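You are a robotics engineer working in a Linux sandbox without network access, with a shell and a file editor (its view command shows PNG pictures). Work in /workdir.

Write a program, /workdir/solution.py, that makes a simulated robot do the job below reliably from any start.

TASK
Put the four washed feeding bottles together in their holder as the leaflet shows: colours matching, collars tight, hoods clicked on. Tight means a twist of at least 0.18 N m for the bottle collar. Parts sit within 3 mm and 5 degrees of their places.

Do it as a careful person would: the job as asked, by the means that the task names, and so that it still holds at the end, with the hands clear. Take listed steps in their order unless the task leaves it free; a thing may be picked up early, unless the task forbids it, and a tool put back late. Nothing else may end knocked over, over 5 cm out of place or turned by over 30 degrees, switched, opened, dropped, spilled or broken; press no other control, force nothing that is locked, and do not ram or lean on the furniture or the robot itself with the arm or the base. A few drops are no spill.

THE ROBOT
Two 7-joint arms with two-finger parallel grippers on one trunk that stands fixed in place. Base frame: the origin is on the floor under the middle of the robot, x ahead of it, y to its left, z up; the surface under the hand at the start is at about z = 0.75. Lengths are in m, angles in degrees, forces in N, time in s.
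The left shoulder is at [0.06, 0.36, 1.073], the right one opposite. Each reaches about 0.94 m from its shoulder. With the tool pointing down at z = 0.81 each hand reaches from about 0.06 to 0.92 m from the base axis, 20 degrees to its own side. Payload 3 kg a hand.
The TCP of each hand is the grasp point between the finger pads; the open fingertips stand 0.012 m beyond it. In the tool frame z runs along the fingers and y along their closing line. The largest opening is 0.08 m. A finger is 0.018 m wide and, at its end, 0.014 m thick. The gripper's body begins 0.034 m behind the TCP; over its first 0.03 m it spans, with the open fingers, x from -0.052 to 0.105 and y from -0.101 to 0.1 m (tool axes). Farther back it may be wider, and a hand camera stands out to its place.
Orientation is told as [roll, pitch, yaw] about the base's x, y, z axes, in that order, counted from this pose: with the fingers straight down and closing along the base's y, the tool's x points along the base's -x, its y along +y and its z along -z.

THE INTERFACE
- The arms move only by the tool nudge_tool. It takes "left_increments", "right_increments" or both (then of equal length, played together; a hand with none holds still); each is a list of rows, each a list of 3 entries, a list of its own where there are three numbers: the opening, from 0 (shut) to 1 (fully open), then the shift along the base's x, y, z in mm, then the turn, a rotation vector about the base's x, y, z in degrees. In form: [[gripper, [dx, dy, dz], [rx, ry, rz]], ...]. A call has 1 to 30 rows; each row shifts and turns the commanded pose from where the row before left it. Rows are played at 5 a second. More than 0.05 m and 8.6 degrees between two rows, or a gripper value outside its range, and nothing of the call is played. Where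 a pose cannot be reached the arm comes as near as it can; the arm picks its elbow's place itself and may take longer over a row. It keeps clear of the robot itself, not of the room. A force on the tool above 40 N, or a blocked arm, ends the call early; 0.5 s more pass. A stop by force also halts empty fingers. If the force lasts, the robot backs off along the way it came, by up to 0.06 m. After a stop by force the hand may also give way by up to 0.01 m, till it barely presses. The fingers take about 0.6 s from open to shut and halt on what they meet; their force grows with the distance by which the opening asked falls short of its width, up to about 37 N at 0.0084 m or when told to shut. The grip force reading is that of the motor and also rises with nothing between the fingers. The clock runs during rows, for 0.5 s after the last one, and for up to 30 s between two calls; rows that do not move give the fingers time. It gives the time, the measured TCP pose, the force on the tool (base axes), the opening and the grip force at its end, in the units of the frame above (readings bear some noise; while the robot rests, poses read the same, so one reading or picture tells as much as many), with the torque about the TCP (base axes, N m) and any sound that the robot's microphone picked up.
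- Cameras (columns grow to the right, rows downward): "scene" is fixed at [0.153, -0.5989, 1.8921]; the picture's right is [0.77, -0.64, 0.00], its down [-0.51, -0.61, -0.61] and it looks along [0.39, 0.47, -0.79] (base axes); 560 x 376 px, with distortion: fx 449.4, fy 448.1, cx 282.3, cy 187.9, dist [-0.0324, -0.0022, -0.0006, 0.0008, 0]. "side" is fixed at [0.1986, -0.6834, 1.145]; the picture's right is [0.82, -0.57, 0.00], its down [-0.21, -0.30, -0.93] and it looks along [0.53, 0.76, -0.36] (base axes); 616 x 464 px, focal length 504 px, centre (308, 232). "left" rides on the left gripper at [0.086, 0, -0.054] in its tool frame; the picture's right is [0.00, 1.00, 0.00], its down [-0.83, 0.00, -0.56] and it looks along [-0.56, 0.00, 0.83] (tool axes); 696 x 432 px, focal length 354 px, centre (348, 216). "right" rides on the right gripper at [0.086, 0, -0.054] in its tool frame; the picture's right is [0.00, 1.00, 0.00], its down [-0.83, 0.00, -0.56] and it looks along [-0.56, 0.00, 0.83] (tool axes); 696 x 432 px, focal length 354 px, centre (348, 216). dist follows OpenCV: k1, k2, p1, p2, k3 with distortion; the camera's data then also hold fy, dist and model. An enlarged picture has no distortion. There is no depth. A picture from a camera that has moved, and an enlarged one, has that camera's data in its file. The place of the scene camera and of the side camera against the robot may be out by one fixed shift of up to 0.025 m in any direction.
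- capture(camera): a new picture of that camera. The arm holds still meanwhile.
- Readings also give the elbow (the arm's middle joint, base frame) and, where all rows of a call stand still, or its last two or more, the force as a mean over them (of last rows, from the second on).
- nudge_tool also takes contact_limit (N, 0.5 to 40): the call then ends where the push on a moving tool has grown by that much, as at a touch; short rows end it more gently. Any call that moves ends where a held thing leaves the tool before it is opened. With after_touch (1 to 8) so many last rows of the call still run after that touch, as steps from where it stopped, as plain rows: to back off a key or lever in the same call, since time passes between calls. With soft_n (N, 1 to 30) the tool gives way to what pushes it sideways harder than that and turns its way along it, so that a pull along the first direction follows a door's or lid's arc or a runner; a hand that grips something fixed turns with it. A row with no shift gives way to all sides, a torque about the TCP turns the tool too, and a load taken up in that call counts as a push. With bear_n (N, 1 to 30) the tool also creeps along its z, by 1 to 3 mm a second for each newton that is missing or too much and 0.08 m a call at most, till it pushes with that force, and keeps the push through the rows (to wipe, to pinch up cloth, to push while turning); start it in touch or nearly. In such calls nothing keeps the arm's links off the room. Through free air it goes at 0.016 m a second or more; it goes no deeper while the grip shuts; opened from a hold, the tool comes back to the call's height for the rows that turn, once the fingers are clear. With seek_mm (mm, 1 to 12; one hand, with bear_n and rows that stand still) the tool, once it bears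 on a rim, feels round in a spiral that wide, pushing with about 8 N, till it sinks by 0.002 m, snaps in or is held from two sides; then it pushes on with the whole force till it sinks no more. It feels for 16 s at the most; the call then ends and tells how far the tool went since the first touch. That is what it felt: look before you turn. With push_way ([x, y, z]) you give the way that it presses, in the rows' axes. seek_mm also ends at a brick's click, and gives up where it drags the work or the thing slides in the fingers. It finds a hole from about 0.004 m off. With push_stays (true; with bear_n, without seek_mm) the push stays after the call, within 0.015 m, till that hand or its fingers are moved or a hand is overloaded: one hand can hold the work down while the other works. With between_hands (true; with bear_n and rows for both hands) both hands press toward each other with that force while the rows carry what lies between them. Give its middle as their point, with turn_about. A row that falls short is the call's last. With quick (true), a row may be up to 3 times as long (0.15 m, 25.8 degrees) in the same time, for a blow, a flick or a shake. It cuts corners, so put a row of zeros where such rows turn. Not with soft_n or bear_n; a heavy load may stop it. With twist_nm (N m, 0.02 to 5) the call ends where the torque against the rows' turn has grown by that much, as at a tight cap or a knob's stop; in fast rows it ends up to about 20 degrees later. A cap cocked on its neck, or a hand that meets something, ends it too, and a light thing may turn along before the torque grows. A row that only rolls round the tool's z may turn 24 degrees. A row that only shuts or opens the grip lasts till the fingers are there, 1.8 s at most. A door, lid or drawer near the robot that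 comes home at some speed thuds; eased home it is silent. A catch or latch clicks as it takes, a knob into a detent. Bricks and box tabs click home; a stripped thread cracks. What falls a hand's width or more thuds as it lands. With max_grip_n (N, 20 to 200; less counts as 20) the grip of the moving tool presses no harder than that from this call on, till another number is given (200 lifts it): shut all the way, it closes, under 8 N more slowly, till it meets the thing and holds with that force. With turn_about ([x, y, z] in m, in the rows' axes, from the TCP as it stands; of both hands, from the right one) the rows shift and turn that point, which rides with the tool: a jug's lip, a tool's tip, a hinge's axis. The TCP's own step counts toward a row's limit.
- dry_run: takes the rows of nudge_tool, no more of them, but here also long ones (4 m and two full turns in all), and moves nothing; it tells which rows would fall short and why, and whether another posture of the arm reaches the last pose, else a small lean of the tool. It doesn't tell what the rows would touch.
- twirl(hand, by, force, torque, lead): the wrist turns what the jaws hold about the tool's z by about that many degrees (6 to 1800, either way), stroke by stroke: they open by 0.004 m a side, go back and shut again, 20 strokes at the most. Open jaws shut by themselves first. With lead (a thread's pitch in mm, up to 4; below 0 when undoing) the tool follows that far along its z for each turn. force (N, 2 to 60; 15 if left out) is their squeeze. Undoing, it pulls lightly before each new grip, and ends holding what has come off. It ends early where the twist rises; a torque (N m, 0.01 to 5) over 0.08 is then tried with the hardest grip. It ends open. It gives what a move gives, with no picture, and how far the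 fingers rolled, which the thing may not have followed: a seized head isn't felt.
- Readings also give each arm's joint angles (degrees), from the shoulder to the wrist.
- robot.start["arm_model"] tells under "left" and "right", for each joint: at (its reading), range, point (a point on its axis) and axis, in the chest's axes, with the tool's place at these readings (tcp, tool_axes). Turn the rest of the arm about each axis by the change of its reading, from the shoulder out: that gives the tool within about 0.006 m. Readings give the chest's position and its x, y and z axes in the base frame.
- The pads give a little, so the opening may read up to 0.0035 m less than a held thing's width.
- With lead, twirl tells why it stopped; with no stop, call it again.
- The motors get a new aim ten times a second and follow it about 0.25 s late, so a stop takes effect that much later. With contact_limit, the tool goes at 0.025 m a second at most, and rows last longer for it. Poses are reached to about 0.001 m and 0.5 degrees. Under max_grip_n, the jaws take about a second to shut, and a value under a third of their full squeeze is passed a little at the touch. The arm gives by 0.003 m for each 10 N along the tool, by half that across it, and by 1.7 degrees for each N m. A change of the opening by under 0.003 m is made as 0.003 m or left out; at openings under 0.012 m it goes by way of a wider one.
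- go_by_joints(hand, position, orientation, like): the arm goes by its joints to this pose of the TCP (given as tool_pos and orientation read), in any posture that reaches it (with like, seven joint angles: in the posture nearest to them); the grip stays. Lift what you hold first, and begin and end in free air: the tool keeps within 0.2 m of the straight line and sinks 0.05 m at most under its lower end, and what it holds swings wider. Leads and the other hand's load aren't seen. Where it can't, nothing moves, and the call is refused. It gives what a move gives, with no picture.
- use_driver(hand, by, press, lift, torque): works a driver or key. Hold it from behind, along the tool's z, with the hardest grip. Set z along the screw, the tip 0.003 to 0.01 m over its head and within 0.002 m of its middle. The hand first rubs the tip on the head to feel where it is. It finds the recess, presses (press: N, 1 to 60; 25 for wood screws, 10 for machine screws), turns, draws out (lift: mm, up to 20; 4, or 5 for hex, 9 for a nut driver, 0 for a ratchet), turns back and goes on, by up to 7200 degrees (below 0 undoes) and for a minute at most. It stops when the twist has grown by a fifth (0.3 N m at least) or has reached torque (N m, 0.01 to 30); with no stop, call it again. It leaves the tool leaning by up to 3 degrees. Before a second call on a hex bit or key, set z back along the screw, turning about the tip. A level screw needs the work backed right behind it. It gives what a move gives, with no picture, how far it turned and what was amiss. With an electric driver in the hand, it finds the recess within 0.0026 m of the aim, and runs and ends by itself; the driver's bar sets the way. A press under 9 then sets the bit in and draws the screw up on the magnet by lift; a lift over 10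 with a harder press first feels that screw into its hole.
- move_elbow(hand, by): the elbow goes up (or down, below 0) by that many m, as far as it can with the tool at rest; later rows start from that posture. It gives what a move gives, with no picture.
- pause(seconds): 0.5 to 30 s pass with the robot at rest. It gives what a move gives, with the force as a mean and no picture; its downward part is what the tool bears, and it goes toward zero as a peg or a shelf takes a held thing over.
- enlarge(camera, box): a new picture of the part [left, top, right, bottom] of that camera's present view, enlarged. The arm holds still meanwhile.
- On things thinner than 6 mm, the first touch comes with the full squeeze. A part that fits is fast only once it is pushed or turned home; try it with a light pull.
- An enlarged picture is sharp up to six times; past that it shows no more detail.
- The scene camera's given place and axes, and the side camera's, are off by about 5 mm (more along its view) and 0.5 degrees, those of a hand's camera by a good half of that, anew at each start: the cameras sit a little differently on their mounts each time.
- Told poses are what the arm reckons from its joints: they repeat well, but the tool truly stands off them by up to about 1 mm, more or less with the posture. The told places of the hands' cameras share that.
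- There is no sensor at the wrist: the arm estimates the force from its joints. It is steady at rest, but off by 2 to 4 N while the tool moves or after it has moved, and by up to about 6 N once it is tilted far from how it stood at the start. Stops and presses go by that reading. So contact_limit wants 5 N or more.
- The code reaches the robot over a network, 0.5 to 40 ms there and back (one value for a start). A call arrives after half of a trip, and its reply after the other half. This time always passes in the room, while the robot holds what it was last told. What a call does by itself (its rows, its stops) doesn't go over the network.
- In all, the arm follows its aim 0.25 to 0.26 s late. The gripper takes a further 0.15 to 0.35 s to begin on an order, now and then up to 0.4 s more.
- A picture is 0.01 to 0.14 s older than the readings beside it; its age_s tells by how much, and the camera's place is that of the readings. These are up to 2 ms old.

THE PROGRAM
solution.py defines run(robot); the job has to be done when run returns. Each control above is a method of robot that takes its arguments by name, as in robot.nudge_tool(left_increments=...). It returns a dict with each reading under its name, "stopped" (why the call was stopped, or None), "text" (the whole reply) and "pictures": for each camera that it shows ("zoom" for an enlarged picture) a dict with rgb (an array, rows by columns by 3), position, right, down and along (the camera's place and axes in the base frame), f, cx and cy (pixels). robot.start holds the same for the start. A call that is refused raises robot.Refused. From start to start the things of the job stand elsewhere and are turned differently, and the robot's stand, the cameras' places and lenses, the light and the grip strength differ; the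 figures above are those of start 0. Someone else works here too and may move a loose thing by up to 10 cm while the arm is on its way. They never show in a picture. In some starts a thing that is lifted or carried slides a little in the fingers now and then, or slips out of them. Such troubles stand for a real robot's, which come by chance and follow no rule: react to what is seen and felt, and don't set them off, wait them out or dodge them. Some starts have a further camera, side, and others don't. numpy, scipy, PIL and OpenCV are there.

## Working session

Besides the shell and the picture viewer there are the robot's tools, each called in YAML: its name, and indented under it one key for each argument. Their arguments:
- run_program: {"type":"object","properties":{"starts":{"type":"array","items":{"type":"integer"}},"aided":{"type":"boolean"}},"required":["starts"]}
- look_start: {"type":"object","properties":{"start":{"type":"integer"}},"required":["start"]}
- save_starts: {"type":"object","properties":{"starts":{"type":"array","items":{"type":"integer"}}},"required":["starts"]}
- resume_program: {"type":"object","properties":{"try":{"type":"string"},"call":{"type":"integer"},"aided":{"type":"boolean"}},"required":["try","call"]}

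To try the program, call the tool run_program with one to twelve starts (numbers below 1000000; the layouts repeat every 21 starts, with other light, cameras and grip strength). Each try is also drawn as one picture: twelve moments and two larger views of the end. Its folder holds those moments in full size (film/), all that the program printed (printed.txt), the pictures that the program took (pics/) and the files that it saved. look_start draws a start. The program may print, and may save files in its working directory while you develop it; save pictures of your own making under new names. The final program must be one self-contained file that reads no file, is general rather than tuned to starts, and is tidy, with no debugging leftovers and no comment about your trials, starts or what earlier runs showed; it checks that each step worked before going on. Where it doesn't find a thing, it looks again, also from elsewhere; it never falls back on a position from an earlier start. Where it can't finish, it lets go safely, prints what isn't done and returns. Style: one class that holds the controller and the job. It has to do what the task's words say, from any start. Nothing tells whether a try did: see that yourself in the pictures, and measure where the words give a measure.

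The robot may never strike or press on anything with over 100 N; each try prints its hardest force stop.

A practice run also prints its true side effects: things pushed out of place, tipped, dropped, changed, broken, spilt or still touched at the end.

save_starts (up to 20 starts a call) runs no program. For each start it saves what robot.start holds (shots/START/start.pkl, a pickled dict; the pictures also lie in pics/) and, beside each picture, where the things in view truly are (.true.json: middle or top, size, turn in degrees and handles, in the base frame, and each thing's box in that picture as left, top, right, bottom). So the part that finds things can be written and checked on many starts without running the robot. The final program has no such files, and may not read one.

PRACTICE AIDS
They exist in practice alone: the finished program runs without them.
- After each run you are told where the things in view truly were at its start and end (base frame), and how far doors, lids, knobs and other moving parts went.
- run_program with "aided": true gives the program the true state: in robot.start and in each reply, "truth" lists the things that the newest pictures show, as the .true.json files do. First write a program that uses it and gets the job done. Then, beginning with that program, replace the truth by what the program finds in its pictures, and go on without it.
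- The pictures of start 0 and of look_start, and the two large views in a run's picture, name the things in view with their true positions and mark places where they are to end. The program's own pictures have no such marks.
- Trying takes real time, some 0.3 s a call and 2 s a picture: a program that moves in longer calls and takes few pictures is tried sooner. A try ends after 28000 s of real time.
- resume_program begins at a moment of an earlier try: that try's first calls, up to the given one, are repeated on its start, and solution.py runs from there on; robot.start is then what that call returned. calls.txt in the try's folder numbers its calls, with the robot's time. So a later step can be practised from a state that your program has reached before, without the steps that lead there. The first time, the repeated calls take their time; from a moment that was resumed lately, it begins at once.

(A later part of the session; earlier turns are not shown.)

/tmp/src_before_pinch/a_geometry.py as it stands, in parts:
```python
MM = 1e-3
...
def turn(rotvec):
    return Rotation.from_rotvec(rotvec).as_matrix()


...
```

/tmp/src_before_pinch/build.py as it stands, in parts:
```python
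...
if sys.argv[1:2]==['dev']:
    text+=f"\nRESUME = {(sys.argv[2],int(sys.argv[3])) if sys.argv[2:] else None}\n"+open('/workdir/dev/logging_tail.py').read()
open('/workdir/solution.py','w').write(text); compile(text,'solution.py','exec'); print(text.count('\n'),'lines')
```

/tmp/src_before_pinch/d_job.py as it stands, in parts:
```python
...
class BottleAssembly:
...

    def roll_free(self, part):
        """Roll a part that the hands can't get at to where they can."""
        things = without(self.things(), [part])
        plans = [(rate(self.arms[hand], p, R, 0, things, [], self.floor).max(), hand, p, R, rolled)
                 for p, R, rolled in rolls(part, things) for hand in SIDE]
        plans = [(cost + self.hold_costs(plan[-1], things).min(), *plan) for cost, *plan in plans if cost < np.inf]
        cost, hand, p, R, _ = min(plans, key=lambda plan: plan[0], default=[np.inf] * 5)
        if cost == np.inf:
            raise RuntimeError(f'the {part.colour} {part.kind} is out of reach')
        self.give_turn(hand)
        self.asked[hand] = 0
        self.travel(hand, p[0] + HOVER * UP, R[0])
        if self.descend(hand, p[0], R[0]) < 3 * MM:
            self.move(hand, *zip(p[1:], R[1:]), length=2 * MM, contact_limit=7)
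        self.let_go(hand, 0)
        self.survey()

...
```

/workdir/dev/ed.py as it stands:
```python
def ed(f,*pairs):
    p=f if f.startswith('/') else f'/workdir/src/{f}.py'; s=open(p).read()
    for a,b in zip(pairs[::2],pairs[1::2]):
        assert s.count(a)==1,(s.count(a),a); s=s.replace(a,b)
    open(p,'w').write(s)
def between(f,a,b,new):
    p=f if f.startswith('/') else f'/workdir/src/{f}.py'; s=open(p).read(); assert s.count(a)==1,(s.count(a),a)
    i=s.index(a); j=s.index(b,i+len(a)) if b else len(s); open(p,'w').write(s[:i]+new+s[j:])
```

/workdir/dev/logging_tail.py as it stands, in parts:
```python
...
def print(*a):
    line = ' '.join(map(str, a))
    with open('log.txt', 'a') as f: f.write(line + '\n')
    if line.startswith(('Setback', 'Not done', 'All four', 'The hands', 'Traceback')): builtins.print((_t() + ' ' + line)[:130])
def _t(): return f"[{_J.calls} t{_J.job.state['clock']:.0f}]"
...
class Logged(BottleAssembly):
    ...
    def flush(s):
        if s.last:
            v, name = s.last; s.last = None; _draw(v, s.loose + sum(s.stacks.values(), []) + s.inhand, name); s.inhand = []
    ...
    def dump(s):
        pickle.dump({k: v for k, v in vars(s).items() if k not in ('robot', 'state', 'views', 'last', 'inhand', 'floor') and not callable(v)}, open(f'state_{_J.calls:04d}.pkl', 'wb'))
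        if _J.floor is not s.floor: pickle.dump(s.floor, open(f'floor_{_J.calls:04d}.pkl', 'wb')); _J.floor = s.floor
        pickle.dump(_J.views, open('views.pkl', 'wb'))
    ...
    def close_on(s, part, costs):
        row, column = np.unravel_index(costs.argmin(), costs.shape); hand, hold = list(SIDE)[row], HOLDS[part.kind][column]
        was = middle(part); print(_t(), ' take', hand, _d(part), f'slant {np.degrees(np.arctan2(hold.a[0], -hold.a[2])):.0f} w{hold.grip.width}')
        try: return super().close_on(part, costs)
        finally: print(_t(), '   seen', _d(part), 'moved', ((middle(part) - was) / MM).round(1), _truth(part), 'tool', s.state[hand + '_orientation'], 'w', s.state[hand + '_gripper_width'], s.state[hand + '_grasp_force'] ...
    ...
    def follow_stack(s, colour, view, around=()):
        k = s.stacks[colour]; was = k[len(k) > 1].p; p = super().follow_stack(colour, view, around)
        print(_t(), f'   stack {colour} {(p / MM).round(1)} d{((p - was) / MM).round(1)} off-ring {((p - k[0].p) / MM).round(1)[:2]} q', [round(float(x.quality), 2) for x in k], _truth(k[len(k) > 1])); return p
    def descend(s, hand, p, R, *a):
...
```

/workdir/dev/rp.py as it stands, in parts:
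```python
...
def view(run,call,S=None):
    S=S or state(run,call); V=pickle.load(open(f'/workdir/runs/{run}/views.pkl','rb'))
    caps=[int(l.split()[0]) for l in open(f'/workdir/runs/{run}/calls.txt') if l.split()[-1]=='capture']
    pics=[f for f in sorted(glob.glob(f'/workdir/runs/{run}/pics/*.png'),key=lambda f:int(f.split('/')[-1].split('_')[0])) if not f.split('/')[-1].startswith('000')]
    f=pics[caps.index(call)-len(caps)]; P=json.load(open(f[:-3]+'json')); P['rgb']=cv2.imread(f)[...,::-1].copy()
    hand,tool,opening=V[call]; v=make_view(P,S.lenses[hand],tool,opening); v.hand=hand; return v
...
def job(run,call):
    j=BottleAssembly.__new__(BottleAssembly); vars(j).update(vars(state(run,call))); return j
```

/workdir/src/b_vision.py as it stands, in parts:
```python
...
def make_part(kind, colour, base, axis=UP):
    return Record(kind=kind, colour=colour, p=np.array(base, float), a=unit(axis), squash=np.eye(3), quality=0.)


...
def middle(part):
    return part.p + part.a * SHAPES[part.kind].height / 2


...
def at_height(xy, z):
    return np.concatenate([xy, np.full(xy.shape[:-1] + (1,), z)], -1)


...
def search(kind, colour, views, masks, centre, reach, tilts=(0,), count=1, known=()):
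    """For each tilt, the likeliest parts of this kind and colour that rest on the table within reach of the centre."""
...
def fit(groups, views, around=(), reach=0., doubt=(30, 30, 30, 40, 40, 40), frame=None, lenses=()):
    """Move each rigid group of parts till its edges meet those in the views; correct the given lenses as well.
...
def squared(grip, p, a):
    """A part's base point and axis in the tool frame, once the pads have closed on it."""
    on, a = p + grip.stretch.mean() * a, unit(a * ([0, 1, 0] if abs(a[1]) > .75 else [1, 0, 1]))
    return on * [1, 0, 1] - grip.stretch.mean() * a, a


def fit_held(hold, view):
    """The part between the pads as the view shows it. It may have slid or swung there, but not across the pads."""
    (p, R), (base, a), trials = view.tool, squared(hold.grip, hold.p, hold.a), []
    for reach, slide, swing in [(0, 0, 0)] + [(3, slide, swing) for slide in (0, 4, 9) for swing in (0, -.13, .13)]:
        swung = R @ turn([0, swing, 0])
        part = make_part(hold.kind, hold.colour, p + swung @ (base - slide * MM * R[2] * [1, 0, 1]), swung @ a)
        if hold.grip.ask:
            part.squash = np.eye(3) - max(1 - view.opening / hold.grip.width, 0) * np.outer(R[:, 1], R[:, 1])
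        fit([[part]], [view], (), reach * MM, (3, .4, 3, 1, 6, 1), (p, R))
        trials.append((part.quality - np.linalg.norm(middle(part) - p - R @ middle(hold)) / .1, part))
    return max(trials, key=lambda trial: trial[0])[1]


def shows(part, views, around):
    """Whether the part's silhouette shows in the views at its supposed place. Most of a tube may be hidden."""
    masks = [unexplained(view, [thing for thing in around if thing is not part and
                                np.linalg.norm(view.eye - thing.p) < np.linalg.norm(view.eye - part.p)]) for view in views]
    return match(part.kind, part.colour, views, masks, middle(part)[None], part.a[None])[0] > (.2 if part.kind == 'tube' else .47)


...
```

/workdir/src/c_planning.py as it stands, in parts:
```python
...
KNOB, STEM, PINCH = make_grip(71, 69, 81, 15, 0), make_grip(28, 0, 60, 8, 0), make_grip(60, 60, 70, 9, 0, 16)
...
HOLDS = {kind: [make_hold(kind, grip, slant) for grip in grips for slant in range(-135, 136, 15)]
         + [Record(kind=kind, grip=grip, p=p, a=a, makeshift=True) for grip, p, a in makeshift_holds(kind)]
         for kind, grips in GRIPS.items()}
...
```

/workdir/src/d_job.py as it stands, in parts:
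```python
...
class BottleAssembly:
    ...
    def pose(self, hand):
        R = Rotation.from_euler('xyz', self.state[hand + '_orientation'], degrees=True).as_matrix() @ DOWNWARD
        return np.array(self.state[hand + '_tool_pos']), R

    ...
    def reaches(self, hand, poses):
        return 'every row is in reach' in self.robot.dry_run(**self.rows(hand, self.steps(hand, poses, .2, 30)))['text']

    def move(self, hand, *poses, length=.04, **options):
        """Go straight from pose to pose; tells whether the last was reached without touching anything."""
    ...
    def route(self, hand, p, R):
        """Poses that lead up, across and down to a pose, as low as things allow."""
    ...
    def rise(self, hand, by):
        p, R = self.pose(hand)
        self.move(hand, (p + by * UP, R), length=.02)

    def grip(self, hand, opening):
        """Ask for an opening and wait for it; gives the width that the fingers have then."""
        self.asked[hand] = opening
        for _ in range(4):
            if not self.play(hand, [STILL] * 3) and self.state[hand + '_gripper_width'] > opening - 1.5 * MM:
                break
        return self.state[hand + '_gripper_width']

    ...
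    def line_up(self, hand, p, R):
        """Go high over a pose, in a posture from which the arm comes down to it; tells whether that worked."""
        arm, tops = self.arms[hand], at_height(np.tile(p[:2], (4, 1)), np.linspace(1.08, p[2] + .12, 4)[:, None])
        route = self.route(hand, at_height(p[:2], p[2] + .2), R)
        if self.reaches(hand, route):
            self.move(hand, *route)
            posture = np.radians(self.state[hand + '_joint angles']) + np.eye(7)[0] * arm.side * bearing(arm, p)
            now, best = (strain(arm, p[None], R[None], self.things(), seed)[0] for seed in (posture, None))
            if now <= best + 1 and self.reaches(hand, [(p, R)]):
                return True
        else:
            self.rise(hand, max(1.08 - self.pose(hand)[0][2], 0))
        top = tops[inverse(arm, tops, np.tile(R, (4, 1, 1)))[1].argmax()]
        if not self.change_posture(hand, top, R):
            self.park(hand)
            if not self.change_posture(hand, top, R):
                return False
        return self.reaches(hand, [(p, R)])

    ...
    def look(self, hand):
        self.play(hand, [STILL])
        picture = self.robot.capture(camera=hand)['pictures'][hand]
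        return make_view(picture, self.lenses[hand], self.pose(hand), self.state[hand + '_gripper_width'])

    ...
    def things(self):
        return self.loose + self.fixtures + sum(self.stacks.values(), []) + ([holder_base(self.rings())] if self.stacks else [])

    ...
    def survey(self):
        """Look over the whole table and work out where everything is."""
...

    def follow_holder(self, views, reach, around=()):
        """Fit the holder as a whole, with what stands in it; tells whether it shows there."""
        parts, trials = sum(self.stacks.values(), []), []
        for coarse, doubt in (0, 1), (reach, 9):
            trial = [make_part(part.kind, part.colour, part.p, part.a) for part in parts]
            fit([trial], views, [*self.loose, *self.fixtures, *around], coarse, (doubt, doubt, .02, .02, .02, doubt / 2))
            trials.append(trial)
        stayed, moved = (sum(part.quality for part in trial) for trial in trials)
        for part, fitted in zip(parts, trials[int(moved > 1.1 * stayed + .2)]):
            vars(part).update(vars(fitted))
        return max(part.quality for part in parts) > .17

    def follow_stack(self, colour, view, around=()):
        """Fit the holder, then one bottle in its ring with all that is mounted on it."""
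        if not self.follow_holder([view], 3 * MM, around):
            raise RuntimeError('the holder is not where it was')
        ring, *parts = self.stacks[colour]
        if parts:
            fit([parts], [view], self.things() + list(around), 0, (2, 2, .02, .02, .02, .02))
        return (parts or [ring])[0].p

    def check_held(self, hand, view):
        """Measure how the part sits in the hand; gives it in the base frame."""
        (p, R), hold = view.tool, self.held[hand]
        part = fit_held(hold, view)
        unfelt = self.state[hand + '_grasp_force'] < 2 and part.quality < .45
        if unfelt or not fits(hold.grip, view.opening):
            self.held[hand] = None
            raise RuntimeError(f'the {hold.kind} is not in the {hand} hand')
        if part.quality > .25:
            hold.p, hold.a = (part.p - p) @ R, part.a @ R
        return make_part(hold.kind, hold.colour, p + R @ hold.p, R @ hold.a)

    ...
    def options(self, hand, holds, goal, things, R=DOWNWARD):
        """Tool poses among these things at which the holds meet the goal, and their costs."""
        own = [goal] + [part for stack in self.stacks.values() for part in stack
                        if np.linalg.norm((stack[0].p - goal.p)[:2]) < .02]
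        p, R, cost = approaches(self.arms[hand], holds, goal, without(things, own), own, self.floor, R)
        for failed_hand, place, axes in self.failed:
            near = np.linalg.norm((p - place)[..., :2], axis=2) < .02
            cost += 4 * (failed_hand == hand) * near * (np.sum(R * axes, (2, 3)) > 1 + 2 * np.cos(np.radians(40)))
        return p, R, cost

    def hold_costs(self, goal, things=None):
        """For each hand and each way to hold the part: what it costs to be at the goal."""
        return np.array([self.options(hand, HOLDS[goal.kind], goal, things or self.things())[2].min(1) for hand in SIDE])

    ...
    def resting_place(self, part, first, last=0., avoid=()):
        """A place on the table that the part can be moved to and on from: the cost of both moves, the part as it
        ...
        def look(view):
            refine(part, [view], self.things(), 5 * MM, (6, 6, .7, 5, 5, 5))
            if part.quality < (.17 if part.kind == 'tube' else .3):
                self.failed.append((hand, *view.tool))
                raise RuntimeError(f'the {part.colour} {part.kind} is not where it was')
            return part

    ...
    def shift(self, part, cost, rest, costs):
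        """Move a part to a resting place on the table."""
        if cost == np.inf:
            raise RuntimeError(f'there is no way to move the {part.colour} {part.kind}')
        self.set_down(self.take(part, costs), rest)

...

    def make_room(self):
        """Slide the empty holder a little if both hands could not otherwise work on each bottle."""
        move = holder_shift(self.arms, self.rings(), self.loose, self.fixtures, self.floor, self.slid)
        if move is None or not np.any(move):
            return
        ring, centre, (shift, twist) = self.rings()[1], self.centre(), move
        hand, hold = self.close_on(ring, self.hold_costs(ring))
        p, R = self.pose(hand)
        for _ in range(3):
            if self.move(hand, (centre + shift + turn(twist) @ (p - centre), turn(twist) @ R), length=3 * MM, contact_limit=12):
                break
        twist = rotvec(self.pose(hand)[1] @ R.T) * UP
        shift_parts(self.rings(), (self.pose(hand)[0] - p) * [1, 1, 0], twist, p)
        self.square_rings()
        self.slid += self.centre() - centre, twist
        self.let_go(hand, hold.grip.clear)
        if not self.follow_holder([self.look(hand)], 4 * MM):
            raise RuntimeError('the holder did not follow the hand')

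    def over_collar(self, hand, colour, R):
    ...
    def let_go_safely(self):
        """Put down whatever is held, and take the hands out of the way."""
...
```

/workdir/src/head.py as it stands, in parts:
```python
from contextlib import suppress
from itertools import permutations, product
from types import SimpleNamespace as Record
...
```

```bash
cd /workdir && cat /tmp/t6.py; echo ------; cat /tmp/t7.py; echo -----; cat dev/tubeset.py; grep -n "def edge_offsets" -A22 src/b_vision.py; sed -n 338,362p src/b_vision.py
```

```text
exec(open('/tmp/t5.py').read().split("if __name__")[0])
import multiprocessing as mp
def mkv(x): return make_view(x.pic,x.lens,x.tool,x.opening)
def prior(x):
    h=copy.copy(x.first); h.p=h.p-h.a*((middle(h)-x.true)@h.a)*.6; return h     # as if snugged
def trials(hold,view,colour,doubt,starts):
    (p,R),T=view.tool,[]
    for reach,slide,swing in starts:
        flat=R@turn([0,swing,0])*[1,0,1]
        part=make_part('tube',colour,p+flat@(hold.p-slide*MM*UP@R),flat@hold.a)
        fit([[part]],[view],(),reach*MM,doubt,(p,R))
        T.append(Record(kind='tube',p=(part.p-p)@R,a=part.a@R,q=part.quality,slide=slide,swing=swing))
    return T
S=[(0,sl,sw) for sl in (0,4,8) for sw in np.arange(-4,5)*.11]
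def work(i):
    x=D[i]; v=mkv(x); t=time.process_time(); r=trials(prior(x),v,None,(1.5,.4,1.5,1,3,1),S); return r,time.process_time()-t
with mp.Pool(2) as pool: Rs=pool.map(work,range(len(D)))
print('cpu',np.mean([r[1] for r in Rs]))
pickle.dump([r[0] for r in Rs],open('/tmp/tr1.pkl','wb'))
for x,r in zip(D,Rs): x.T=r[0]
print('prior'); stats(prior)
print('stay'); stats(lambda x:x.T[4])
for b,k in (0,.1),(.05,.1),(.05,.3),(.1,.3):
    print(b,k); stats(lambda x:max(x.T,key=lambda t:t.q+b*(t is x.T[4])-np.linalg.norm(middle(t)-middle(prior(x)))/k))
print(np.percentile([x.T[4].q for x in D],[2,5,10,25,50]))
for x in D:
    if x.run.endswith('328') and x.c in(304,311,457): print(x.c,np.array([t.q for t in x.T]).reshape(3,9).round(2))
------
exec(open('/tmp/t6.py').read().split("def work")[0])
for x,T in zip(D,pickle.load(open('/tmp/tr1.pkl','rb'))): x.T=T
good=[x for x in D if np.linalg.norm(middle(prior(x))-x.true)<.005]
def err(x,t): return np.linalg.norm(middle(t)-x.true)/MM
for b,k,m in (.1,.3,.0),(.1,.3,.4),(.15,.3,.4),(.15,1,.45),(.2,1,.45),(.1,.1,.4):
    def pick(x,s):
        S=x.T[s]; best=max(x.T,key=lambda t:t.q-np.linalg.norm(middle(t)-middle(S))/k)
        return best if best.q-np.linalg.norm(middle(best)-middle(S))/k>S.q+b and best.q>m else S
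    out=f'{b} {k} {m} false>4.5mm {sum(err(x,pick(x,4))>4.5 for x in good)}/{len(good)} >7: {sum(err(x,pick(x,4))>7 for x in good)}'
    for n in 0,1:
      for s in (2,6),(1,7),(0,8):
        e=np.array([err(x,pick(x,j)) for x in good if (x.n>0)==n and x.slant>40 and x.w>.01 for j in s]); out+=f' | n{n} sw{s[1]-4}: {np.mean(e<5):.2f}'
    print(out)
for n in 0,1: print(n,np.percentile([max(t.q for t in x.T if err(x,t)<4.5) for x in good if (x.n>0)==n and x.slant>40 and x.w>.01],[5,10,25,50,75]))
X=sorted([x for x in good if x.slant>40 and x.w>.01],key=lambda x:x.T[4].q)[:12]
ims=[]
for x in X:
    v=mkv(x); t=x.T[4]; p,R=v.tool; im=draw(v,[make_part('tube','white',p+R@t.p,R@t.a)])[232:,228:468].copy(); im2=np.clip(v.rgb*v.lens.gain,0,255).astype(np.uint8)[232:,228:468]
    cv2.putText(im,f'{x.run[-3:]} {x.c} s{x.slant:.0f} q{t.q:.2f}',(2,14),0,.45,(255,0,255),1); ims+=[np.hstack([im,im2])]
show(ims,3,1)
-----
import sys; sys.path.insert(0,'/workdir/dev')
from rp import *
import re
def arr(s): return np.array(s.split(),float)
D=[];P=[]
for f in sorted(glob.glob('/workdir/runs/03[4-9]_*/log.txt')):
    run=f.split('/')[-2]
    if run.startswith('036'): continue
    L=open(f).read().split('\n'); hold=None; tr={int(l.split()[0]):l for l in open(f'/workdir/runs/{run}/trace.txt')}
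    for l in L:
        m=re.match(r'\[(\d+) t\d+\]  take (\w+) (\w+)/\w+ \[(.*?)\].*slant (\S+) w(\S+)',l)
        if m:
            hold=None; kind=m.group(3); c0=int(m.group(1)); hand=m.group(2); base0=arr(m.group(4))*MM; slant=float(m.group(5)); w=float(m.group(6))
        m=re.match(r'\[(\d+) t\d+\]    seen tube/white \[(.*?)\] t(\d+) q(\S+) moved \[(.*?)\]( +ERR \[(.*?)\] tilt (\d+))?',l)
        if m:
            S=state(run,c0); part=nearest(S,base0,'tube'); c=int(m.group(1))
            mid=middle(part)+arr(m.group(5))*MM; base=arr(m.group(2))*MM; a=unit(mid-base)
            if m.group(7): P.append(Record(run=run,c=c,slant=slant,w=w,a=a,err=arr(m.group(7)),moved=arr(m.group(5)),t=int(m.group(3)),fresh=part.quality>0))
            g=re.findall(r'\[(.*?)\]',tr[max(k for k in tr if k<=c)]); p=np.array(eval(g[0])); R=Rotation.from_euler('xyz',eval(g[1]),degrees=True).as_matrix()@DOWNWARD
            aa,centre=unit(a@R*[1,0,1]),(mid-p)@R*[1,0,1]
            hold=Record(kind='tube',colour='white',grip=GRIPS['tube'][0 if w>.01 else 1],a=aa,p=centre-aa*.041); n=0; first=copy.copy(hold)
        m=re.match(r'\[(\d+) t\d+\]    held d\[(.*?)\] da\[(.*?)\] q(\S+) .*?( +ERR \[(.*?)\] tilt (\d+))?$',l.rstrip())
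        if m and hold and kind=='tube':
            prior=copy.copy(hold); hold=copy.copy(hold); hold.p=hold.p+arr(m.group(2))*MM; da=np.radians(arr(m.group(3))); hold.a=turn(da)@hold.a
            if m.group(6):
                c=int(m.group(1))
                try: v=view(run,c)
                except ValueError: continue
                p,R=v.tool
                true=middle(hold)-arr(m.group(6))*MM@R
                D.append(Record(run=run,c=c,slant=slant,w=w,n=n,first=first,prior=prior,old=hold,true=true,tilt=int(m.group(7)),q=float(m.group(4)),rgb=v.rgb,
                    pic=dict(rgb=v.rgb,f=v.f,position=v.told,cx=v.centre[0]+.5,cy=v.centre[1]+.5,right=v.told_axes[0],down=v.told_axes[1],along=v.told_axes[2]),lens=v.lens,tool=v.tool,opening=v.opening))
            n+=1
pickle.dump((D,P),open('/tmp/tubes.pkl','wb'))
print(len(D),len(P))
for sel,name in ((lambda x:x.t>45 and x.slant>0 and x.w>.01,'lying +'),(lambda x:x.t>45 and x.slant<0 and x.w>.01,'lying -'),(lambda x:x.t>45 and x.w<.01,'stem'),(lambda x:x.t<45,'upright')):
    X=[x for x in P if sel(x) and np.linalg.norm(x.err)<6]
    c=np.array([x.err@x.a for x in X]); s=np.array([(x.err-x.moved)@x.a for x in X if x.fresh])
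    print(name,len(X),'close along',c.mean().round(1),c.std().round(1),np.sort(c).round(1)[[0,-1]],'survey along',s.mean().round(1),s.std().round(1),np.sort(s).round(1)[[0,-1]])
356:def edge_offsets(view, colour, pixels, normals, silhouette, spread):
357-    """How far along the normals the picture's nearest edges lie (pixels), and how sure each is."""
358-    s = np.arange(-int(3 * spread + 3), int(3 * spread + 3) + 1.)
359-    line = pixels[:, None] + normals[:, None] * s[:, None]
360-    aside = 1.5 * normals[:, None, ::-1] * [-1, 1]
361-    profile = sum(sample(view.lab, line + k * aside, cv2.INTER_LINEAR) for k in (-1, 0, 1)) / 3
362-    slope = np.linalg.norm(profile[:, 2:] - profile[:, :-2], axis=2) / 2
363-    before, peak, after = slope[:, :-2], slope[:, 1:-1], slope[:, 2:]
364-    place = s[2:-2] + np.clip(.5 * (before - after) / np.minimum(before - 2 * peak + after, -1e-6), -1, 1)
365-    sure = ((peak >= before) & (peak > after)) * peak ** 2 / (peak ** 2 + 2.)
366-    if colour:
367-        strength = sample(colour_map(view, colour), line, cv2.INTER_LINEAR)[..., 0]
368-        sure *= np.where(silhouette[:, None] & (strength[:, 4:] > strength[:, :-4] + 2), .3, 1)
369-    best = np.argmax(sure * peak ** .3 * np.exp(-.5 * (place / spread) ** 2), 1)[:, None]
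370-    return np.take_along_axis(place, best, 1)[:, 0], np.take_along_axis(sure, best, 1)[:, 0]
371-
372-
373-def best_shift(view, colour, pixels, normals, reach, inset):
374-    """The shift of a silhouette in the picture, within reach (pixels), at which it best meets its colour."""
375-    shifts = grid((0, 0), reach, max(1., inset / 2)).reshape(-1, 1, 2)
376-    inner, outer = (sample(colour_map(view, colour), pixels + shifts + k * inset * normals) for k in (-1, 1))
377-    scores = np.mean(inner[..., 1] * np.clip((inner[..., 0] - outer[..., 0]) / 12, 0, 1), 1)
378-    scores *= 1 - .1 * np.sum(shifts[:, 0] ** 2, 1) / reach ** 2
def search_perched(kind, colour, views, masks, tops):
    """For each of these base points, the likeliest part of this kind and colour that rests there, straight or askew."""
    random, half, found = np.random.default_rng(0), SHAPES[kind].height / 2, []
    for top in tops:
        size = random.random((1500, 1)) * (np.arange(1500) > 0)[:, None]
        axes = unit(UP + size * random.normal(size=(1500, 3)) * [.4, .4, 0])
        middles = top + half * axes + size * random.normal([0, 0, .008], .007, (1500, 3))
        best = match(kind, colour, views, masks, middles, axes).argmax()
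        found.append(climb(kind, colour, views, masks, middles[best], axes[best]))
    return found


def overlap(part, other):
    """Whether two parts would take up the same room."""
    axis = part.p + np.outer(np.linspace(.25, .75, 5), part.a * SHAPES[part.kind].height)
    return np.sum(gap_to(other, axis) < (0 if part.kind == 'tube' else .3 * SHAPES[part.kind].radius)) > 1


def edge_offsets(view, colour, pixels, normals, silhouette, spread):
    """How far along the normals the picture's nearest edges lie (pixels), and how sure each is."""
    s = np.arange(-int(3 * spread + 3), int(3 * spread + 3) + 1.)
    line = pixels[:, None] + normals[:, None] * s[:, None]
    aside = 1.5 * normals[:, None, ::-1] * [-1, 1]
    profile = sum(sample(view.lab, line + k * aside, cv2.INTER_LINEAR) for k in (-1, 0, 1)) / 3
    slope = np.linalg.norm(profile[:, 2:] - profile[:, :-2], axis=2) / 2
```

```bash
cd /workdir && ./py - <<'EOF'
import re,glob,numpy as np
n=0
for f in sorted(glob.glob('/workdir/runs/03[4-9]_*/log.txt')):
    for l in open(f):
        m=re.search(r'stack \w+ \[.*?\] d\[(.*?)\]',l)
        if m:
            n+=1
            if np.linalg.norm(np.array(m.group(1).split(),float))>2.5: print(f.split('/')[-2],l.rstrip()[:200])
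print(n)
EOF
```

```text
034_start273 [493 t785]    stack pink [667.4 242.5 760. ] d[ 3.6 -1.2 -0. ] off-ring [-0.1 -0.1] q [0.2, 0.45, 0.46]  ERR [ 3.5 -1.5 -0. ] tilt 0
034_start273 [850 t1435]    stack yellow [674.6  85.4 760. ] d[ 2.6 -0.7 -0. ] off-ring [-0.5  0.3] q [0.43, 0.57, 0.0, 0.48, 0.36]  ERR [ 1.6 -1.6 -0. ] tilt 0
034_start273 [871 t1472]    stack blue [668.8 164.9 760. ] d[-2.9  1.2 -0. ] off-ring [-0.   0.5] q [0.0, 0.0, 0.0, 0.54, 0.25]  ERR [-0.2 -0.1 -0. ] tilt 0
034_start273 [907 t1543]    stack green [679.    8.5 760. ] d[ 2.7 -1.1 -0. ] off-ring [0.4 0.6] q [0.21, 0.51, 0.0, 0.46, 0.35]  ERR [ 2.  -1.5 -0. ] tilt 0
034_start273 [927 t1579]    stack pink [665.2 242.6 760. ] d[-2.6  0.6  0. ] off-ring [-0.2 -0.4] q [0.0, 0.0, 0.0, 0.25, 0.36]  ERR [-0.8 -0.4 -0. ] tilt 0
034_start275 [272 t446]    stack pink [690.5 238.7 760. ] d[-2.3  1.2  0. ] off-ring [-0.1 -0.7] q [0.0, 0.84]  ERR [-2.5  2.7  0. ] tilt 0
034_start275 [494 t810]    stack pink [693.3 245.8 760. ] d[-0.1  9.2  0. ] off-ring [1.7 0.3] q [0.0, 0.0, 0.16]  ERR [ 0.3  9.8 -0. ] tilt 0
034_start275 [843 t1490]    stack green [710.9   2.9 760. ] d[-4.   0.6 -0. ] off-ring [ 0.6 -0.3] q [0.0, 0.0, 0.0, 0.31, 0.35]  ERR [-0.1 -0.1 -0. ] tilt 0
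034_start275 [873 t1546]    stack pink [694.4 234.4 760. ] d[-1.8 -2.4  0. ] off-ring [ 1.3 -0.3] q [0.0, 0.0, 0.0, 0.41, 0.37]  ERR [-0.6 -0.6 -0. ] tilt 0
034_start282 [971 t1745]    stack blue [737.9  15.9 760. ] d[ 2.5  0.1 -0. ] off-ring [ 0.4 -0. ] q [0.26, 0.6, 0.0, 0.53, 0.43]  ERR [ 1.9 -0.1  0. ] tilt 0
034_start285 [227 t357]    stack yellow [652.7  44.6 760. ] d[-2.4 -0.8 -0. ] off-ring [0.2 0.1] q [0.0, 0.51]  ERR [-1.3  1.6 -0. ] tilt 0
034_start285 [592 t999]    stack green [659.1 -34.3 759.9] d[-2.6 -1.1  0. ] off-ring [-1.2 -0.4] q [0.12, 0.27, 0.15, 0.21]  ERR [ 0.1 -0.3 -0.1] tilt 0
034_start285 [709 t1231]    stack pink [648.1 202.8 760. ] d[ 0.5  2.9 -0. ] off-ring [ 0.1 -0.7] q [0.17, 0.59, 0.0, 0.63, 0.41]  ERR [0.1 2.8 0. ] tilt 0
034_start285 [737 t1286]    stack blue [652.4 125.2 760. ] d[ 0.9  2.6 -0. ] off-ring [ 0.  -0.5] q [0.29, 0.61, 0.0, 0.62, 0.37]  ERR [ 0.4  3.2 -0. ] tilt 0
034_start285 [758 t1322]    stack yellow [655.6  45.  760. ] d[-0.7 -2.8 -0. ] off-ring [-0.6 -0. ] q [0.0, 0.0, 0.0, 0.04, 0.33]  ERR [-0.4 -0.  -0. ] tilt 0
034_start285 [766 t1340]    stack yellow [655.4  47.8 760. ] d[-0.2  2.8 -0. ] off-ring [-0.5  0.5] q [0.42, 0.71, 0.0, 0.34, 0.39]  ERR [-0.6  2.8 -0. ] tilt 0
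035_start295 [507 t794]    stack blue [623.4  58.2 760. ] d[-1.5 -2.2 -0. ] off-ring [ 0.8 -0.9] q [0.36, 0.5, 0.0, 0.35, 0.31]  ERR [-0.6 -1.8  0. ] tilt 0
035_start295 [689 t1141]    stack pink [623.  137.4 760. ] d[-1.  -2.3 -0. ] off-ring [-0.4  0.4] q [0.3, 0.48, 0.0, 0.11, 0.41]  ERR [-1.  -1.6  0. ] tilt 0
035_start295 [819 t1414]    stack pink [625.6 139.2 760. ] d[ 2.8  0.3 -0. ] off-ring [2. 0.] q [0.26, 0.37, 0.0, 0.15, 0.46]  ERR [-0.4  0.2 -0. ] tilt 0
035_start297 [763 t1315]    stack pink [664.3 148.4 760. ] d[2.6 0.8 0. ] off-ring [ 0.2 -0.6] q [0.28, 0.61, 0.0, 0.44, 0.4]  ERR [ 2.3  0.4 -0. ] tilt 1
035_start297 [800 t1380]    stack blue [659.5  69.7 760. ] d[-2.8 -1.6  0. ] off-ring [0.8 0.2] q [0.55, 0.36, 0.0, 0.16, 0.38]  ERR [-0.5 -1.3 -0. ] tilt 0
035_start298 [74 t139]    stack yellow [535.9 -12.3 760. ] d[-2.5 -0.8 -0. ] off-ring [0. 0.] q [0.51]
035_start298 [296 t470]    stack pink [499.  140.5 760. ] d[-1.9 -5.6 -0. ] off-ring [-0. -0.] q [0.0, 0.0]  ERR [-3.   0.5  0. ] tilt 0
035_start298 [327 t520]    stack blue [519.9  64.6 760. ] d[2.9 3.1 0. ] off-ring [ 0.8 -0.2] q [0.24, 0.53, 0.44]  ERR [ 0.9 -0.4 -0. ] tilt 0
035_start300 [567 t937]    stack green [ 630.1 -144.1  760. ] d[-2.3  1.2 -0. ] off-ring [0.3 0.3] q [0.55, 0.14, 0.28, 0.47]  ERR [ 0.2 -0.1  0. ] tilt 0
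035_start301 [600 t978]    stack pink [609.7 139.3 760.1] d[-2.8 -0.8 -0. ] off-ring [ 0.7 -0.7] q [0.29, 0.6, 0.0, 0.2, 0.44]  ERR [-1.2 -0.8  0.1] tilt 0
035_start301 [730 t1250]    stack green [646.8 -91.5 760. ] d[ 4.7  1.2 -0. ] off-ring [ 0.3 -0.2] q [0.27, 0.33, 0.0, 0.14, 0.45]  ERR [ 0.8  0.4 -0. ] tilt 0
035_start302 [316 t517]    stack green [ 626.8 -148.7  760. ] d[1.5 2.5 0. ] off-ring [0.3 2. ] q [0.0, 0.76]  ERR [ 0.8  0.3 -0. ] tilt 0
035_start302 [531 t828]    stack blue [608.8   3.6 760. ] d[-1.3 -2.3 -0. ] off-ring [-0.2  0.5] q [0.5, 0.5, 0.0, 0.65, 0.35]  ERR [-1.2 -2.3  0. ] tilt 0
035_start302 [653 t1058]    stack pink [601.8  80.6 760. ] d[-1.3 -2.2  0. ] off-ring [0.5 0.1] q [0.58, 0.47, 0.0, 0.31, 0.38]  ERR [-1.2 -2.4  0. ] tilt 0
036_start295 [572 t908]    stack blue [622.9  58.6 760. ] d[-1.4 -2.3  0. ] off-ring [ 0.5 -0.4] q [0.53, 0.49, 0.0, 0.33, 0.35]  ERR [-1.1 -1.4  0. ] tilt 0
036_start295 [754 t1256]    stack pink [622.8 137.2 760. ] d[-1.1 -2.5  0. ] off-ring [-0.6  0.6] q [0.48, 0.48, 0.0, 0.51, 0.42]  ERR [-1.2 -1.9  0. ] tilt 0
037_start324 [426 t805]    stack yellow [755.  -79.5 760. ] d[-2.9 -0.2  0. ] off-ring [0.  0.6] q [0.0, 0.0]  ERR [-3.  -0.5  0. ] tilt 0
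037_start328 [378 t671]    stack pink [676.  102.2 760. ] d[ 2.8  8.4 -0. ] off-ring [0.5 0. ] q [0.0, 0.0]  ERR [4.  9.2 0. ] tilt 0
037_start328 [447 t792]    stack yellow [676.8 -62.4 760. ] d[ 2.7 -0.  -0. ] off-ring [1.8 0. ] q [0.17, 0.29]  ERR [ 1.8  0.6 -0. ] tilt 1
037_start329 [230 t364]    stack pink [665.9 139.8 760. ] d[2.6 1.3 0. ] off-ring [ 0.  -0.1] q [0.0, 0.77]  ERR [ 0.9 -1.2 -0. ] tilt 0
037_start329 [288 t453]    stack yellow [686.9 -12.8 760. ] d[ 0.3  2.7 -0. ] off-ring [-0.   0.6] q [0.3, 0.48, 0.38]  ERR [-0.   0.2 -0. ] tilt 0
037_start329 [731 t1238]    stack green [698.3 -92.3 759.9] d[-2.8 -1.5 -0. ] off-ring [-0.5 -0.3] q [0.26, 0.33, 0.0, 0.22, 0.33]  ERR [-1.7 -1.3 -0.1] tilt 0
037_start329 [739 t1258]    stack green [700.5 -91.3 759.9] d[ 2.3  1.  -0. ] off-ring [0.1 0.1] q [0.55, 0.38, 0.0, 0.18, 0.42]  ERR [ 0.5  0.7 -0.1] tilt 0
037_start329 [758 t1293]    stack yellow [687.4 -14.6 760. ] d[-2.1 -1.4 -0. ] off-ring [-0.9  0.2] q [0.36, 0.26, 0.0, 0.22, 0.34]  ERR [-1.6 -0.7 -0. ] tilt 0
037_start329 [789 t1360]    stack pink [665.  141.2 760. ] d[-1.9  3.   0. ] off-ring [-0.4 -2. ] q [0.23, 0.6, 0.0, 0.26, 0.5]  ERR [-2.   1.2  0. ] tilt 0
037_start331 [271 t434]    stack blue [602.6 110.1 760. ] d[-1.   3.5 -0. ] off-ring [-0.  0.] q [0.0, 0.72]  ERR [-0.4  3.1  0. ] tilt 0
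037_start331 [299 t479]    stack yellow [602.5  27.7 760. ] d[ 0.4 -4.   0. ] off-ring [ 0.7 -0.3] q [0.48, 0.57, 0.33]  ERR [-0.5 -0.3  0. ] tilt 0
037_start331 [721 t1227]    stack yellow [604.1  29.6 760. ] d[ 1.3  2.2 -0. ] off-ring [ 0.2 -0.1] q [0.52, 0.63, 0.0, 0.23, 0.45]  ERR [1.1 1.6 0. ] tilt 0
037_start331 [748 t1282]    stack blue [606.2 109.4 760. ] d[ 1.2  2.9 -0. ] off-ring [1.  1.5] q [0.26, 0.4, 0.0, 0.44, 0.45]  ERR [1.2 2.4 0. ] tilt 0
037_start331 [767 t1317]    stack green [600.1 -49.3 760. ] d[-1.8 -1.8 -0. ] off-ring [-1.1  0.8] q [0.43, 0.37, 0.0, 0.41, 0.54]  ERR [ 0.1 -0.3 -0. ] tilt 0
037_start331 [794 t1372]    stack pink [605.8 184.  760. ] d[-1.  -2.7  0. ] off-ring [0.4 0.3] q [0.31, 0.51, 0.0, 0.28, 0.51]  ERR [-0.2  0.   0. ] tilt 0
037_start332 [275 t462]    stack pink [657.6 207.5 760. ] d[-2.5  4.9 -0. ] off-ring [-0.5 -0.5] q [0.0, 0.0]  ERR [-2.4  4.5  0. ] tilt 0
037_start332 [1013 t1860]    stack green [698.7 -29.7 760. ] d[ 2.5 -0.4  0. ] off-ring [1. 0.] q [0.35, 0.48, 0.0, 0.47, 0.44]  ERR [ 0.7 -0.6  0. ] tilt 0
037_start333 [242 t431]    stack pink [708.6 199.  760. ] d[ 1.3  2.8 -0. ] off-ring [0. 0.] q [0.0]
037_start333 [904 t1619]    stack green [758.1 -32.6 760. ] d[-3.1  0.7 -0. ] off-ring [-0.8  0.6] q [0.29, 0.39, 0.0, 0.47, 0.5]  ERR [-0.9  0.4  0. ] tilt 0
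037_start333 [949 t1703]    stack green [756.4 -33.6 760. ] d[-2.6 -0.8 -0. ] off-ring [-0.6  0.9] q [0.29, 0.32, 0.0, 0.44, 0.44]  ERR [-0.6 -0.6  0. ] tilt 0
037_start334 [139 t228]    stack green [ 719.7 -193.   760. ] d[ 1.3 -2.4 -0. ] off-ring [0. 0.] q [0.59]
037_start334 [677 t1169]    stack yellow [ 707.8 -113.   760. ] d[-2.2  1.2 -0. ] off-ring [-0.4 -0.4] q [0.22, 0.49, 0.0, 0.4, 0.56]  ERR [-2.1  1.1  0. ] tilt 0
037_start334 [685 t1189]    stack yellow [ 710.5 -113.6  760. ] d[ 2.6 -0.6 -0. ] off-ring [0.2 0.4] q [0.2, 0.23, 0.0, 0.41, 0.38]  ERR [0.5 0.4 0. ] tilt 0
037_start334 [704 t1224]    stack green [ 719.4 -190.3  760. ] d[-2.4  1.9 -0. ] off-ring [ 0.1 -0.6] q [0.13, 0.62, 0.0, 0.54, 0.56]  ERR [-1.6  0.7  0. ] tilt 0
037_start334 [712 t1244]    stack green [ 722. -191.  760.] d[ 2.6 -0.7 -0. ] off-ring [0.4 0.2] q [0.36, 0.5, 0.0, 0.52, 0.37]  ERR [1.  0.1 0. ] tilt 0
037_start334 [769 t1364]    stack pink [687.5  41.4 760. ] d[1.1 2.6 0. ] off-ring [-0.  -1.1] q [0.29, 0.57, 0.0, 0.43, 0.49]  ERR [ 0.5  1.5 -0. ] tilt 0
037_start335 [200 t344]    stack yellow [717.3  89.6 760. ] d[-1.4  2.1 -0. ] off-ring [0. 0.] q [0.51]
1065
```

```bash
cd /workdir && cat > dev/_t.py <<'EOF'
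from rp import *
for run,call,c in ('034_start275',494,'pink'),('035_start298',296,'pink'),('037_start328',378,'pink'),('037_start332',275,'pink'),('037_start324',426,'yellow'),('037_start331',271,'blue'),('037_start331',299,'yellow'),('035_start301',730,'green'),('034_start275',843,'green'):
    j=job(run,call-1); v=view(run,call); parts=sum(j.stacks.values(),[]); print(run,call)
    for coarse,doubt in (0,1),(.003,9),(.003,4),(.003,3):
        trial=[make_part(p.kind,p.colour,p.p,p.a) for p in parts]
        fit([trial],[v],j.loose+j.fixtures,coarse,(doubt,doubt,.02,.02,.02,doubt/2))
        k=[i for i,p in enumerate(parts) if p is j.stacks[c][0]][0]
        print('  ',coarse,doubt,((trial[k].p-parts[k].p)/MM).round(1),round(sum(p.quality for p in trial),2),np.round([p.quality for p in trial],2))
EOF
./py dev/_t.py
```

```text
034_start275 494
   0 1 [-0.6  0.8 -0. ] 1.8 [0.   0.   0.09 0.   0.17 0.03 0.14 0.   0.21 0.   0.18 0.   0.57 0.   0.41]
   0.003 9 [-1.5  8.5  0. ] 2.58 [0.   0.   0.08 0.   0.3  0.31 0.22 0.   0.35 0.19 0.22 0.   0.51 0.   0.4 ]
   0.003 4 [-1.5  7.5 -0. ] 2.76 [0.   0.   0.08 0.   0.47 0.29 0.23 0.   0.36 0.15 0.2  0.   0.56 0.   0.42]
   0.003 3 [-1.4  6.7 -0. ] 2.64 [0.   0.   0.07 0.   0.52 0.27 0.24 0.   0.37 0.   0.19 0.   0.56 0.   0.43]
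035_start298 296
   0 1 [ 0.1  0.  -0. ] 0.7 [0.   0.03 0.   0.17 0.08 0.11 0.31 0.   0.   0.   0.  ]
   0.003 9 [-1.9 -5.6 -0. ] 1.64 [0.   0.05 0.   0.26 0.43 0.44 0.46 0.   0.   0.   0.  ]
   0.003 4 [-1.7 -5.3  0. ] 1.55 [0.   0.06 0.   0.29 0.32 0.41 0.46 0.   0.   0.   0.  ]
   0.003 3 [-1.6 -4.7  0. ] 1.32 [0.   0.06 0.   0.27 0.21 0.36 0.42 0.   0.   0.   0.  ]
037_start328 378
   0 1 [ 0.6 -0.1  0. ] 0.66 [0.   0.   0.   0.25 0.1  0.   0.11 0.   0.2 ]
   0.003 9 [ 2.8  8.4 -0. ] 1.33 [0.   0.   0.   0.32 0.49 0.   0.29 0.   0.23]
   0.003 4 [ 2.7  8.  -0. ] 1.36 [0.   0.   0.   0.37 0.46 0.   0.29 0.   0.23]
   0.003 3 [ 2.6  7.7 -0. ] 1.35 [0.   0.   0.   0.4  0.43 0.   0.29 0.   0.23]
037_start332 275
   0 1 [ 0.3 -0.1  0. ] 1.08 [0.   0.   0.   0.3  0.15 0.   0.22 0.   0.15 0.26]
   0.003 9 [-2.5  4.9 -0. ] 2.35 [0.   0.   0.   0.4  0.56 0.   0.4  0.   0.48 0.51]
   0.003 4 [-2.4  4.8 -0. ] 2.34 [0.   0.   0.   0.4  0.55 0.   0.4  0.   0.48 0.51]
   0.003 3 [-2.4  4.6 -0. ] 2.31 [0.   0.   0.   0.39 0.54 0.   0.4  0.   0.47 0.51]
037_start324 426
   0 1 [-0.2 -0.1 -0. ] 0.66 [0.1  0.09 0.14 0.   0.12 0.1  0.   0.06 0.   0.05]
   0.003 9 [-2.9 -0.2  0. ] 2.3 [0.33 0.44 0.21 0.   0.39 0.43 0.   0.1  0.   0.4 ]
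   0.003 4 [-2.9 -0.2  0. ] 2.3 [0.33 0.44 0.21 0.   0.39 0.44 0.   0.1  0.   0.39]
   0.003 3 [-2.9 -0.2  0. ] 2.29 [0.32 0.43 0.21 0.   0.39 0.44 0.   0.1  0.   0.39]
037_start331 271
   0 1 [0.2 0.2 0. ] 2.05 [0.   0.   0.   0.   0.23 0.26 0.32 0.17 0.39 0.42 0.25]
   0.003 9 [-1.   3.5 -0. ] 3.77 [0.   0.   0.   0.   0.69 0.53 0.46 0.43 0.59 0.6  0.47]
   0.003 4 [-1.   3.5 -0. ] 3.77 [0.   0.   0.   0.   0.69 0.54 0.46 0.43 0.59 0.6  0.47]
   0.003 3 [-1.   3.5 -0. ] 3.77 [0.   0.   0.   0.   0.69 0.54 0.46 0.43 0.59 0.6  0.47]
037_start331 299
   0 1 [ 0.1 -0.4 -0. ] 1.27 [0.1  0.05 0.   0.15 0.07 0.09 0.2  0.06 0.09 0.15 0.12 0.16]
   0.003 9 [ 0.3 -3.7 -0. ] 4.55 [0.34 0.66 0.   0.36 0.21 0.22 0.48 0.37 0.25 0.6  0.56 0.51]
   0.003 4 [ 0.3 -3.7 -0. ] 4.55 [0.34 0.66 0.   0.36 0.21 0.22 0.47 0.36 0.25 0.6  0.56 0.51]
   0.003 3 [ 0.3 -3.7 -0. ] 4.55 [0.34 0.65 0.   0.36 0.21 0.22 0.47 0.36 0.25 0.6  0.56 0.52]
035_start301 730
   0 1 [ 0.6 -0.   0. ] 1.57 [0.   0.   0.   0.   0.   0.17 0.23 0.   0.   0.06 0.14 0.11 0.   0.09 0.12 0.14 0.17 0.   0.19 0.15]
   0.003 9 [ 2.4  1.2 -0. ] 2.95 [0.   0.   0.   0.   0.   0.38 0.13 0.   0.   0.07 0.45 0.12 0.   0.43 0.18 0.28 0.39 0.   0.1  0.41]
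   0.003 4 [ 2.4  1.2 -0. ] 2.94 [0.   0.   0.   0.   0.   0.38 0.13 0.   0.   0.07 0.46 0.12 0.   0.43 0.18 0.28 0.39 0.   0.1  0.41]
   0.003 3 [ 2.4  1.3 -0. ] 2.94 [0.   0.   0.   0.   0.   0.38 0.12 0.   0.   0.06 0.46 0.12 0.   0.43 0.18 0.28 0.39 0.   0.1  0.41]
034_start275 843
   0 1 [-0.6 -0.1 -0. ] 0.11 [0.   0.   0.   0.   0.   0.   0.   0.   0.   0.06 0.   0.   0.   0.   0.   0.   0.   0.   0.03 0.02]
   0.003 9 [-4.   0.5 -0. ] 0.98 [0.   0.   0.   0.   0.   0.   0.   0.   0.   0.37 0.   0.   0.   0.   0.   0.   0.   0.   0.28 0.34]
   0.003 4 [-3.9  0.4 -0. ] 0.97 [0.   0.   0.   0.   0.   0.   0.   0.   0.   0.37 0.   0.   0.   0.   0.   0.   0.   0.   0.26 0.33]
   0.003 3 [-3.9  0.3 -0. ] 0.94 [0.   0.   0.   0.   0.   0.   0.   0.   0.   0.38 0.   0.   0.   0.   0.   0.   0.   0.   0.24 0.32]
```

```bash
cd /workdir && ./py - <<'EOF'
exec(open('/workdir/dev/ed.py').read())
between('b_vision','def fit_held(','def shows(','''def fit_held(hold, view):
    """The part between the pads as the view shows it. It may have slid or swung there, but not across the pads.
    A tube swings easily, and in the hand's shadow its colour tells nothing."""
    (p, R), (base, a), tube, trials = view.tool, squared(hold.grip, hold.p, hold.a), hold.kind == 'tube', []
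    starts = product([0], (0, 4, 8), np.linspace(-.44, .44, 9)) if tube else product([3], (0, 4, 9), (0, -.13, .13))
    for reach, slide, swing in [(0, 0, 0), *starts]:
        swung = R @ turn([0, swing, 0])
        part = make_part(hold.kind, None if tube else hold.colour, p + swung @ (base - slide * MM * R[2] * [1, 0, 1]), swung @ a)
        if hold.grip.ask:
            part.squash = np.eye(3) - max(1 - view.opening / hold.grip.width, 0) * np.outer(R[:, 1], R[:, 1])
        fit([[part]], [view], (), reach * MM, (1.5, .4, 1.5, 1, 3, 1) if tube else (3, .4, 3, 1, 6, 1), (p, R))
        moved = np.linalg.norm(middle(part) - p - R @ middle(hold))
        trials.append((part.quality - (moved / .3 if tube else moved / .1), part))
    if tube:
        trials[1:] = [(score - .15, part) for score, part in trials[1:] if part.quality > .4]
    return max(trials, key=lambda trial: trial[0])[1]


''')
between('d_job','    def follow_holder(','    def check_held(','''    def follow_stack(self, colour, view, around=()):
        """Fit the holder as a whole, then one bottle in its ring with all that is mounted on it; gives its foot.
        The holder counts as moved only if that place shows."""
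        trials = [deepcopy(self.stacks), deepcopy(self.stacks)]
        for stacks, reach, doubt in zip(trials, (0, 3 * MM), (1, 9)):
            fit([sum(stacks.values(), [])], [view], [*self.loose, *self.fixtures, *around], reach,
                (doubt, doubt, .02, .02, .02, doubt / 2))
        stayed, moved = ([part.quality for part in sum(stacks.values(), [])] for stacks in trials)
        if max(stayed + moved) < .17:
            raise RuntimeError('the holder is not where it was')
        self.stacks = trials[int(sum(moved) > 1.1 * sum(stayed) + .2 and max(part.quality for part in trials[1][colour]) > .17)]
        ring, *parts = self.stacks[colour]
        if parts:
            fit([parts], [view], self.things() + list(around), 0, (2, 2, .02, .02, .02, .02))
        return (parts or [ring])[0].p

''')
ed('d_job','''        if not self.follow_holder([self.look(hand)], 4 * MM):
            raise RuntimeError('the holder did not follow the hand')
''','''        self.follow_stack(ring.colour, self.look(hand))
''',
'''        else:
            self.rise(hand, max(1.08 - self.pose(hand)[0][2], 0))
''','''        else:
            place, axes = self.pose(hand)
            routes = [self.route(hand, at_height((place + share * (p - place))[:2], max(place[2], 1.08)), axes) for share in (.6, 0)]
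            self.move(hand, *routes[0 if self.reaches(hand, routes[0]) else 1])
''',
'''        near = np.linalg.norm((p - place)[..., :2], axis=2) < .02''','''        near = np.linalg.norm((p - place)[..., :2], axis=2) < .02''')
ed('head','from itertools','from copy import deepcopy\nfrom itertools')
ed('/workdir/dev/logging_tail.py','''was = k[len(k) > 1].p; p = super().follow_stack(colour, view, around)
''','''was = k[len(k) > 1].p; p = super().follow_stack(colour, view, around); k = s.stacks[colour]
''',
'''np.arctan2(hold.a[0], -hold.a[2])):.0f} w{hold.grip.width}')''','''np.arctan2(hold.a[0], -hold.a[2])):.0f} w{hold.grip.width}' + (f' MAKESHIFT {hold.a.round(2)} low {hold.grip.low}' if hold.makeshift else ''))''')
between('/workdir/dev/sim.py','    def roll_free(','    def make_room(','')
EOF
grep -n "ring, centre" -B4 -A16 src/d_job.py | head -40; cat src/build.py
```

```text
607-        """Slide the empty holder a little if both hands could not otherwise work on each bottle."""
608-        move = holder_shift(self.arms, self.rings(), self.loose, self.fixtures, self.floor, self.slid)
609-        if move is None or not np.any(move):
610-            return
611:        ring, centre, (shift, twist) = self.rings()[1], self.centre(), move
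612-        hand, hold = self.close_on(ring, self.hold_costs(ring))
613-        p, R = self.pose(hand)
614-        for _ in range(3):
615-            if self.move(hand, (centre + shift + turn(twist) @ (p - centre), turn(twist) @ R), length=3 * MM, contact_limit=12):
616-                break
617-        twist = rotvec(self.pose(hand)[1] @ R.T) * UP
618-        shift_parts(self.rings(), (self.pose(hand)[0] - p) * [1, 1, 0], twist, p)
619-        self.square_rings()
620-        self.slid += self.centre() - centre, twist
621-        self.let_go(hand, hold.grip.clear)
622-        self.follow_stack(ring.colour, self.look(hand))
623-
624-    def over_collar(self, hand, colour, R):
625-        """Look at a bottle from above and put the open fingers round its collar; gives the place of the TCP."""
626-        self.asked[hand] = .08
627-        self.travel(hand, at_height(self.stacks[colour][1].p[:2], PLATE + COLLAR_GRIP + HOVER), R)
import sys
parts=[open(f'/workdir/src/{f}.py').read().strip('\n') for f in('head','a_geometry','b_vision','c_planning','d_job')]
text=parts[0]+'\n\n'+'\n\n\n'.join(parts[1:])+'\n'
if sys.argv[1:2]==['dev']:
    text+=f"\nRESUME = {(sys.argv[2],int(sys.argv[3])) if sys.argv[2:] else None}\n"+open('/workdir/dev/logging_tail.py').read()
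open('/workdir/solution.py','w').write(text); compile(text,'solution.py','exec'); print(text.count('\n'),'lines')
```

```bash
cd /workdir && cat > dev/SURVEY_ONLY <<'EOF'
def trial(job):
    rs=np.random.default_rng(int(job.robot.start['right_tool_pos'][0]*1e4)); H=HOLDS['tube']
    for n,part in enumerate([p for p in job.loose if p.kind=='tube' and p.a[2]<.5]):
        for variant in (PINCH,KNOB,PINCH)[:2+(n<2)]:
            if not any(part is p for p in job.loose): break
            try:
                first=job.hold_costs(part)+np.array([(rs.random()*3 if variant is PINCH else rs.random()) if h.grip is variant else np.inf for h in H])
                print(_t(),'TRIAL',n,'pinch' if variant is PINCH else 'knob',first.min())
                if first.min()==np.inf: continue
                cost,rest,costs=job.resting_place(part,first)
                job.shift(part,cost,rest,costs); part=rest; job.flush(); job.dump()
            except RuntimeError as e:
                print('Setback:',e); job.flush(); job.let_go_safely(); job.survey(); break
trial(job)
EOF
python3 src/build.py dev
```

```text
2024 lines
```

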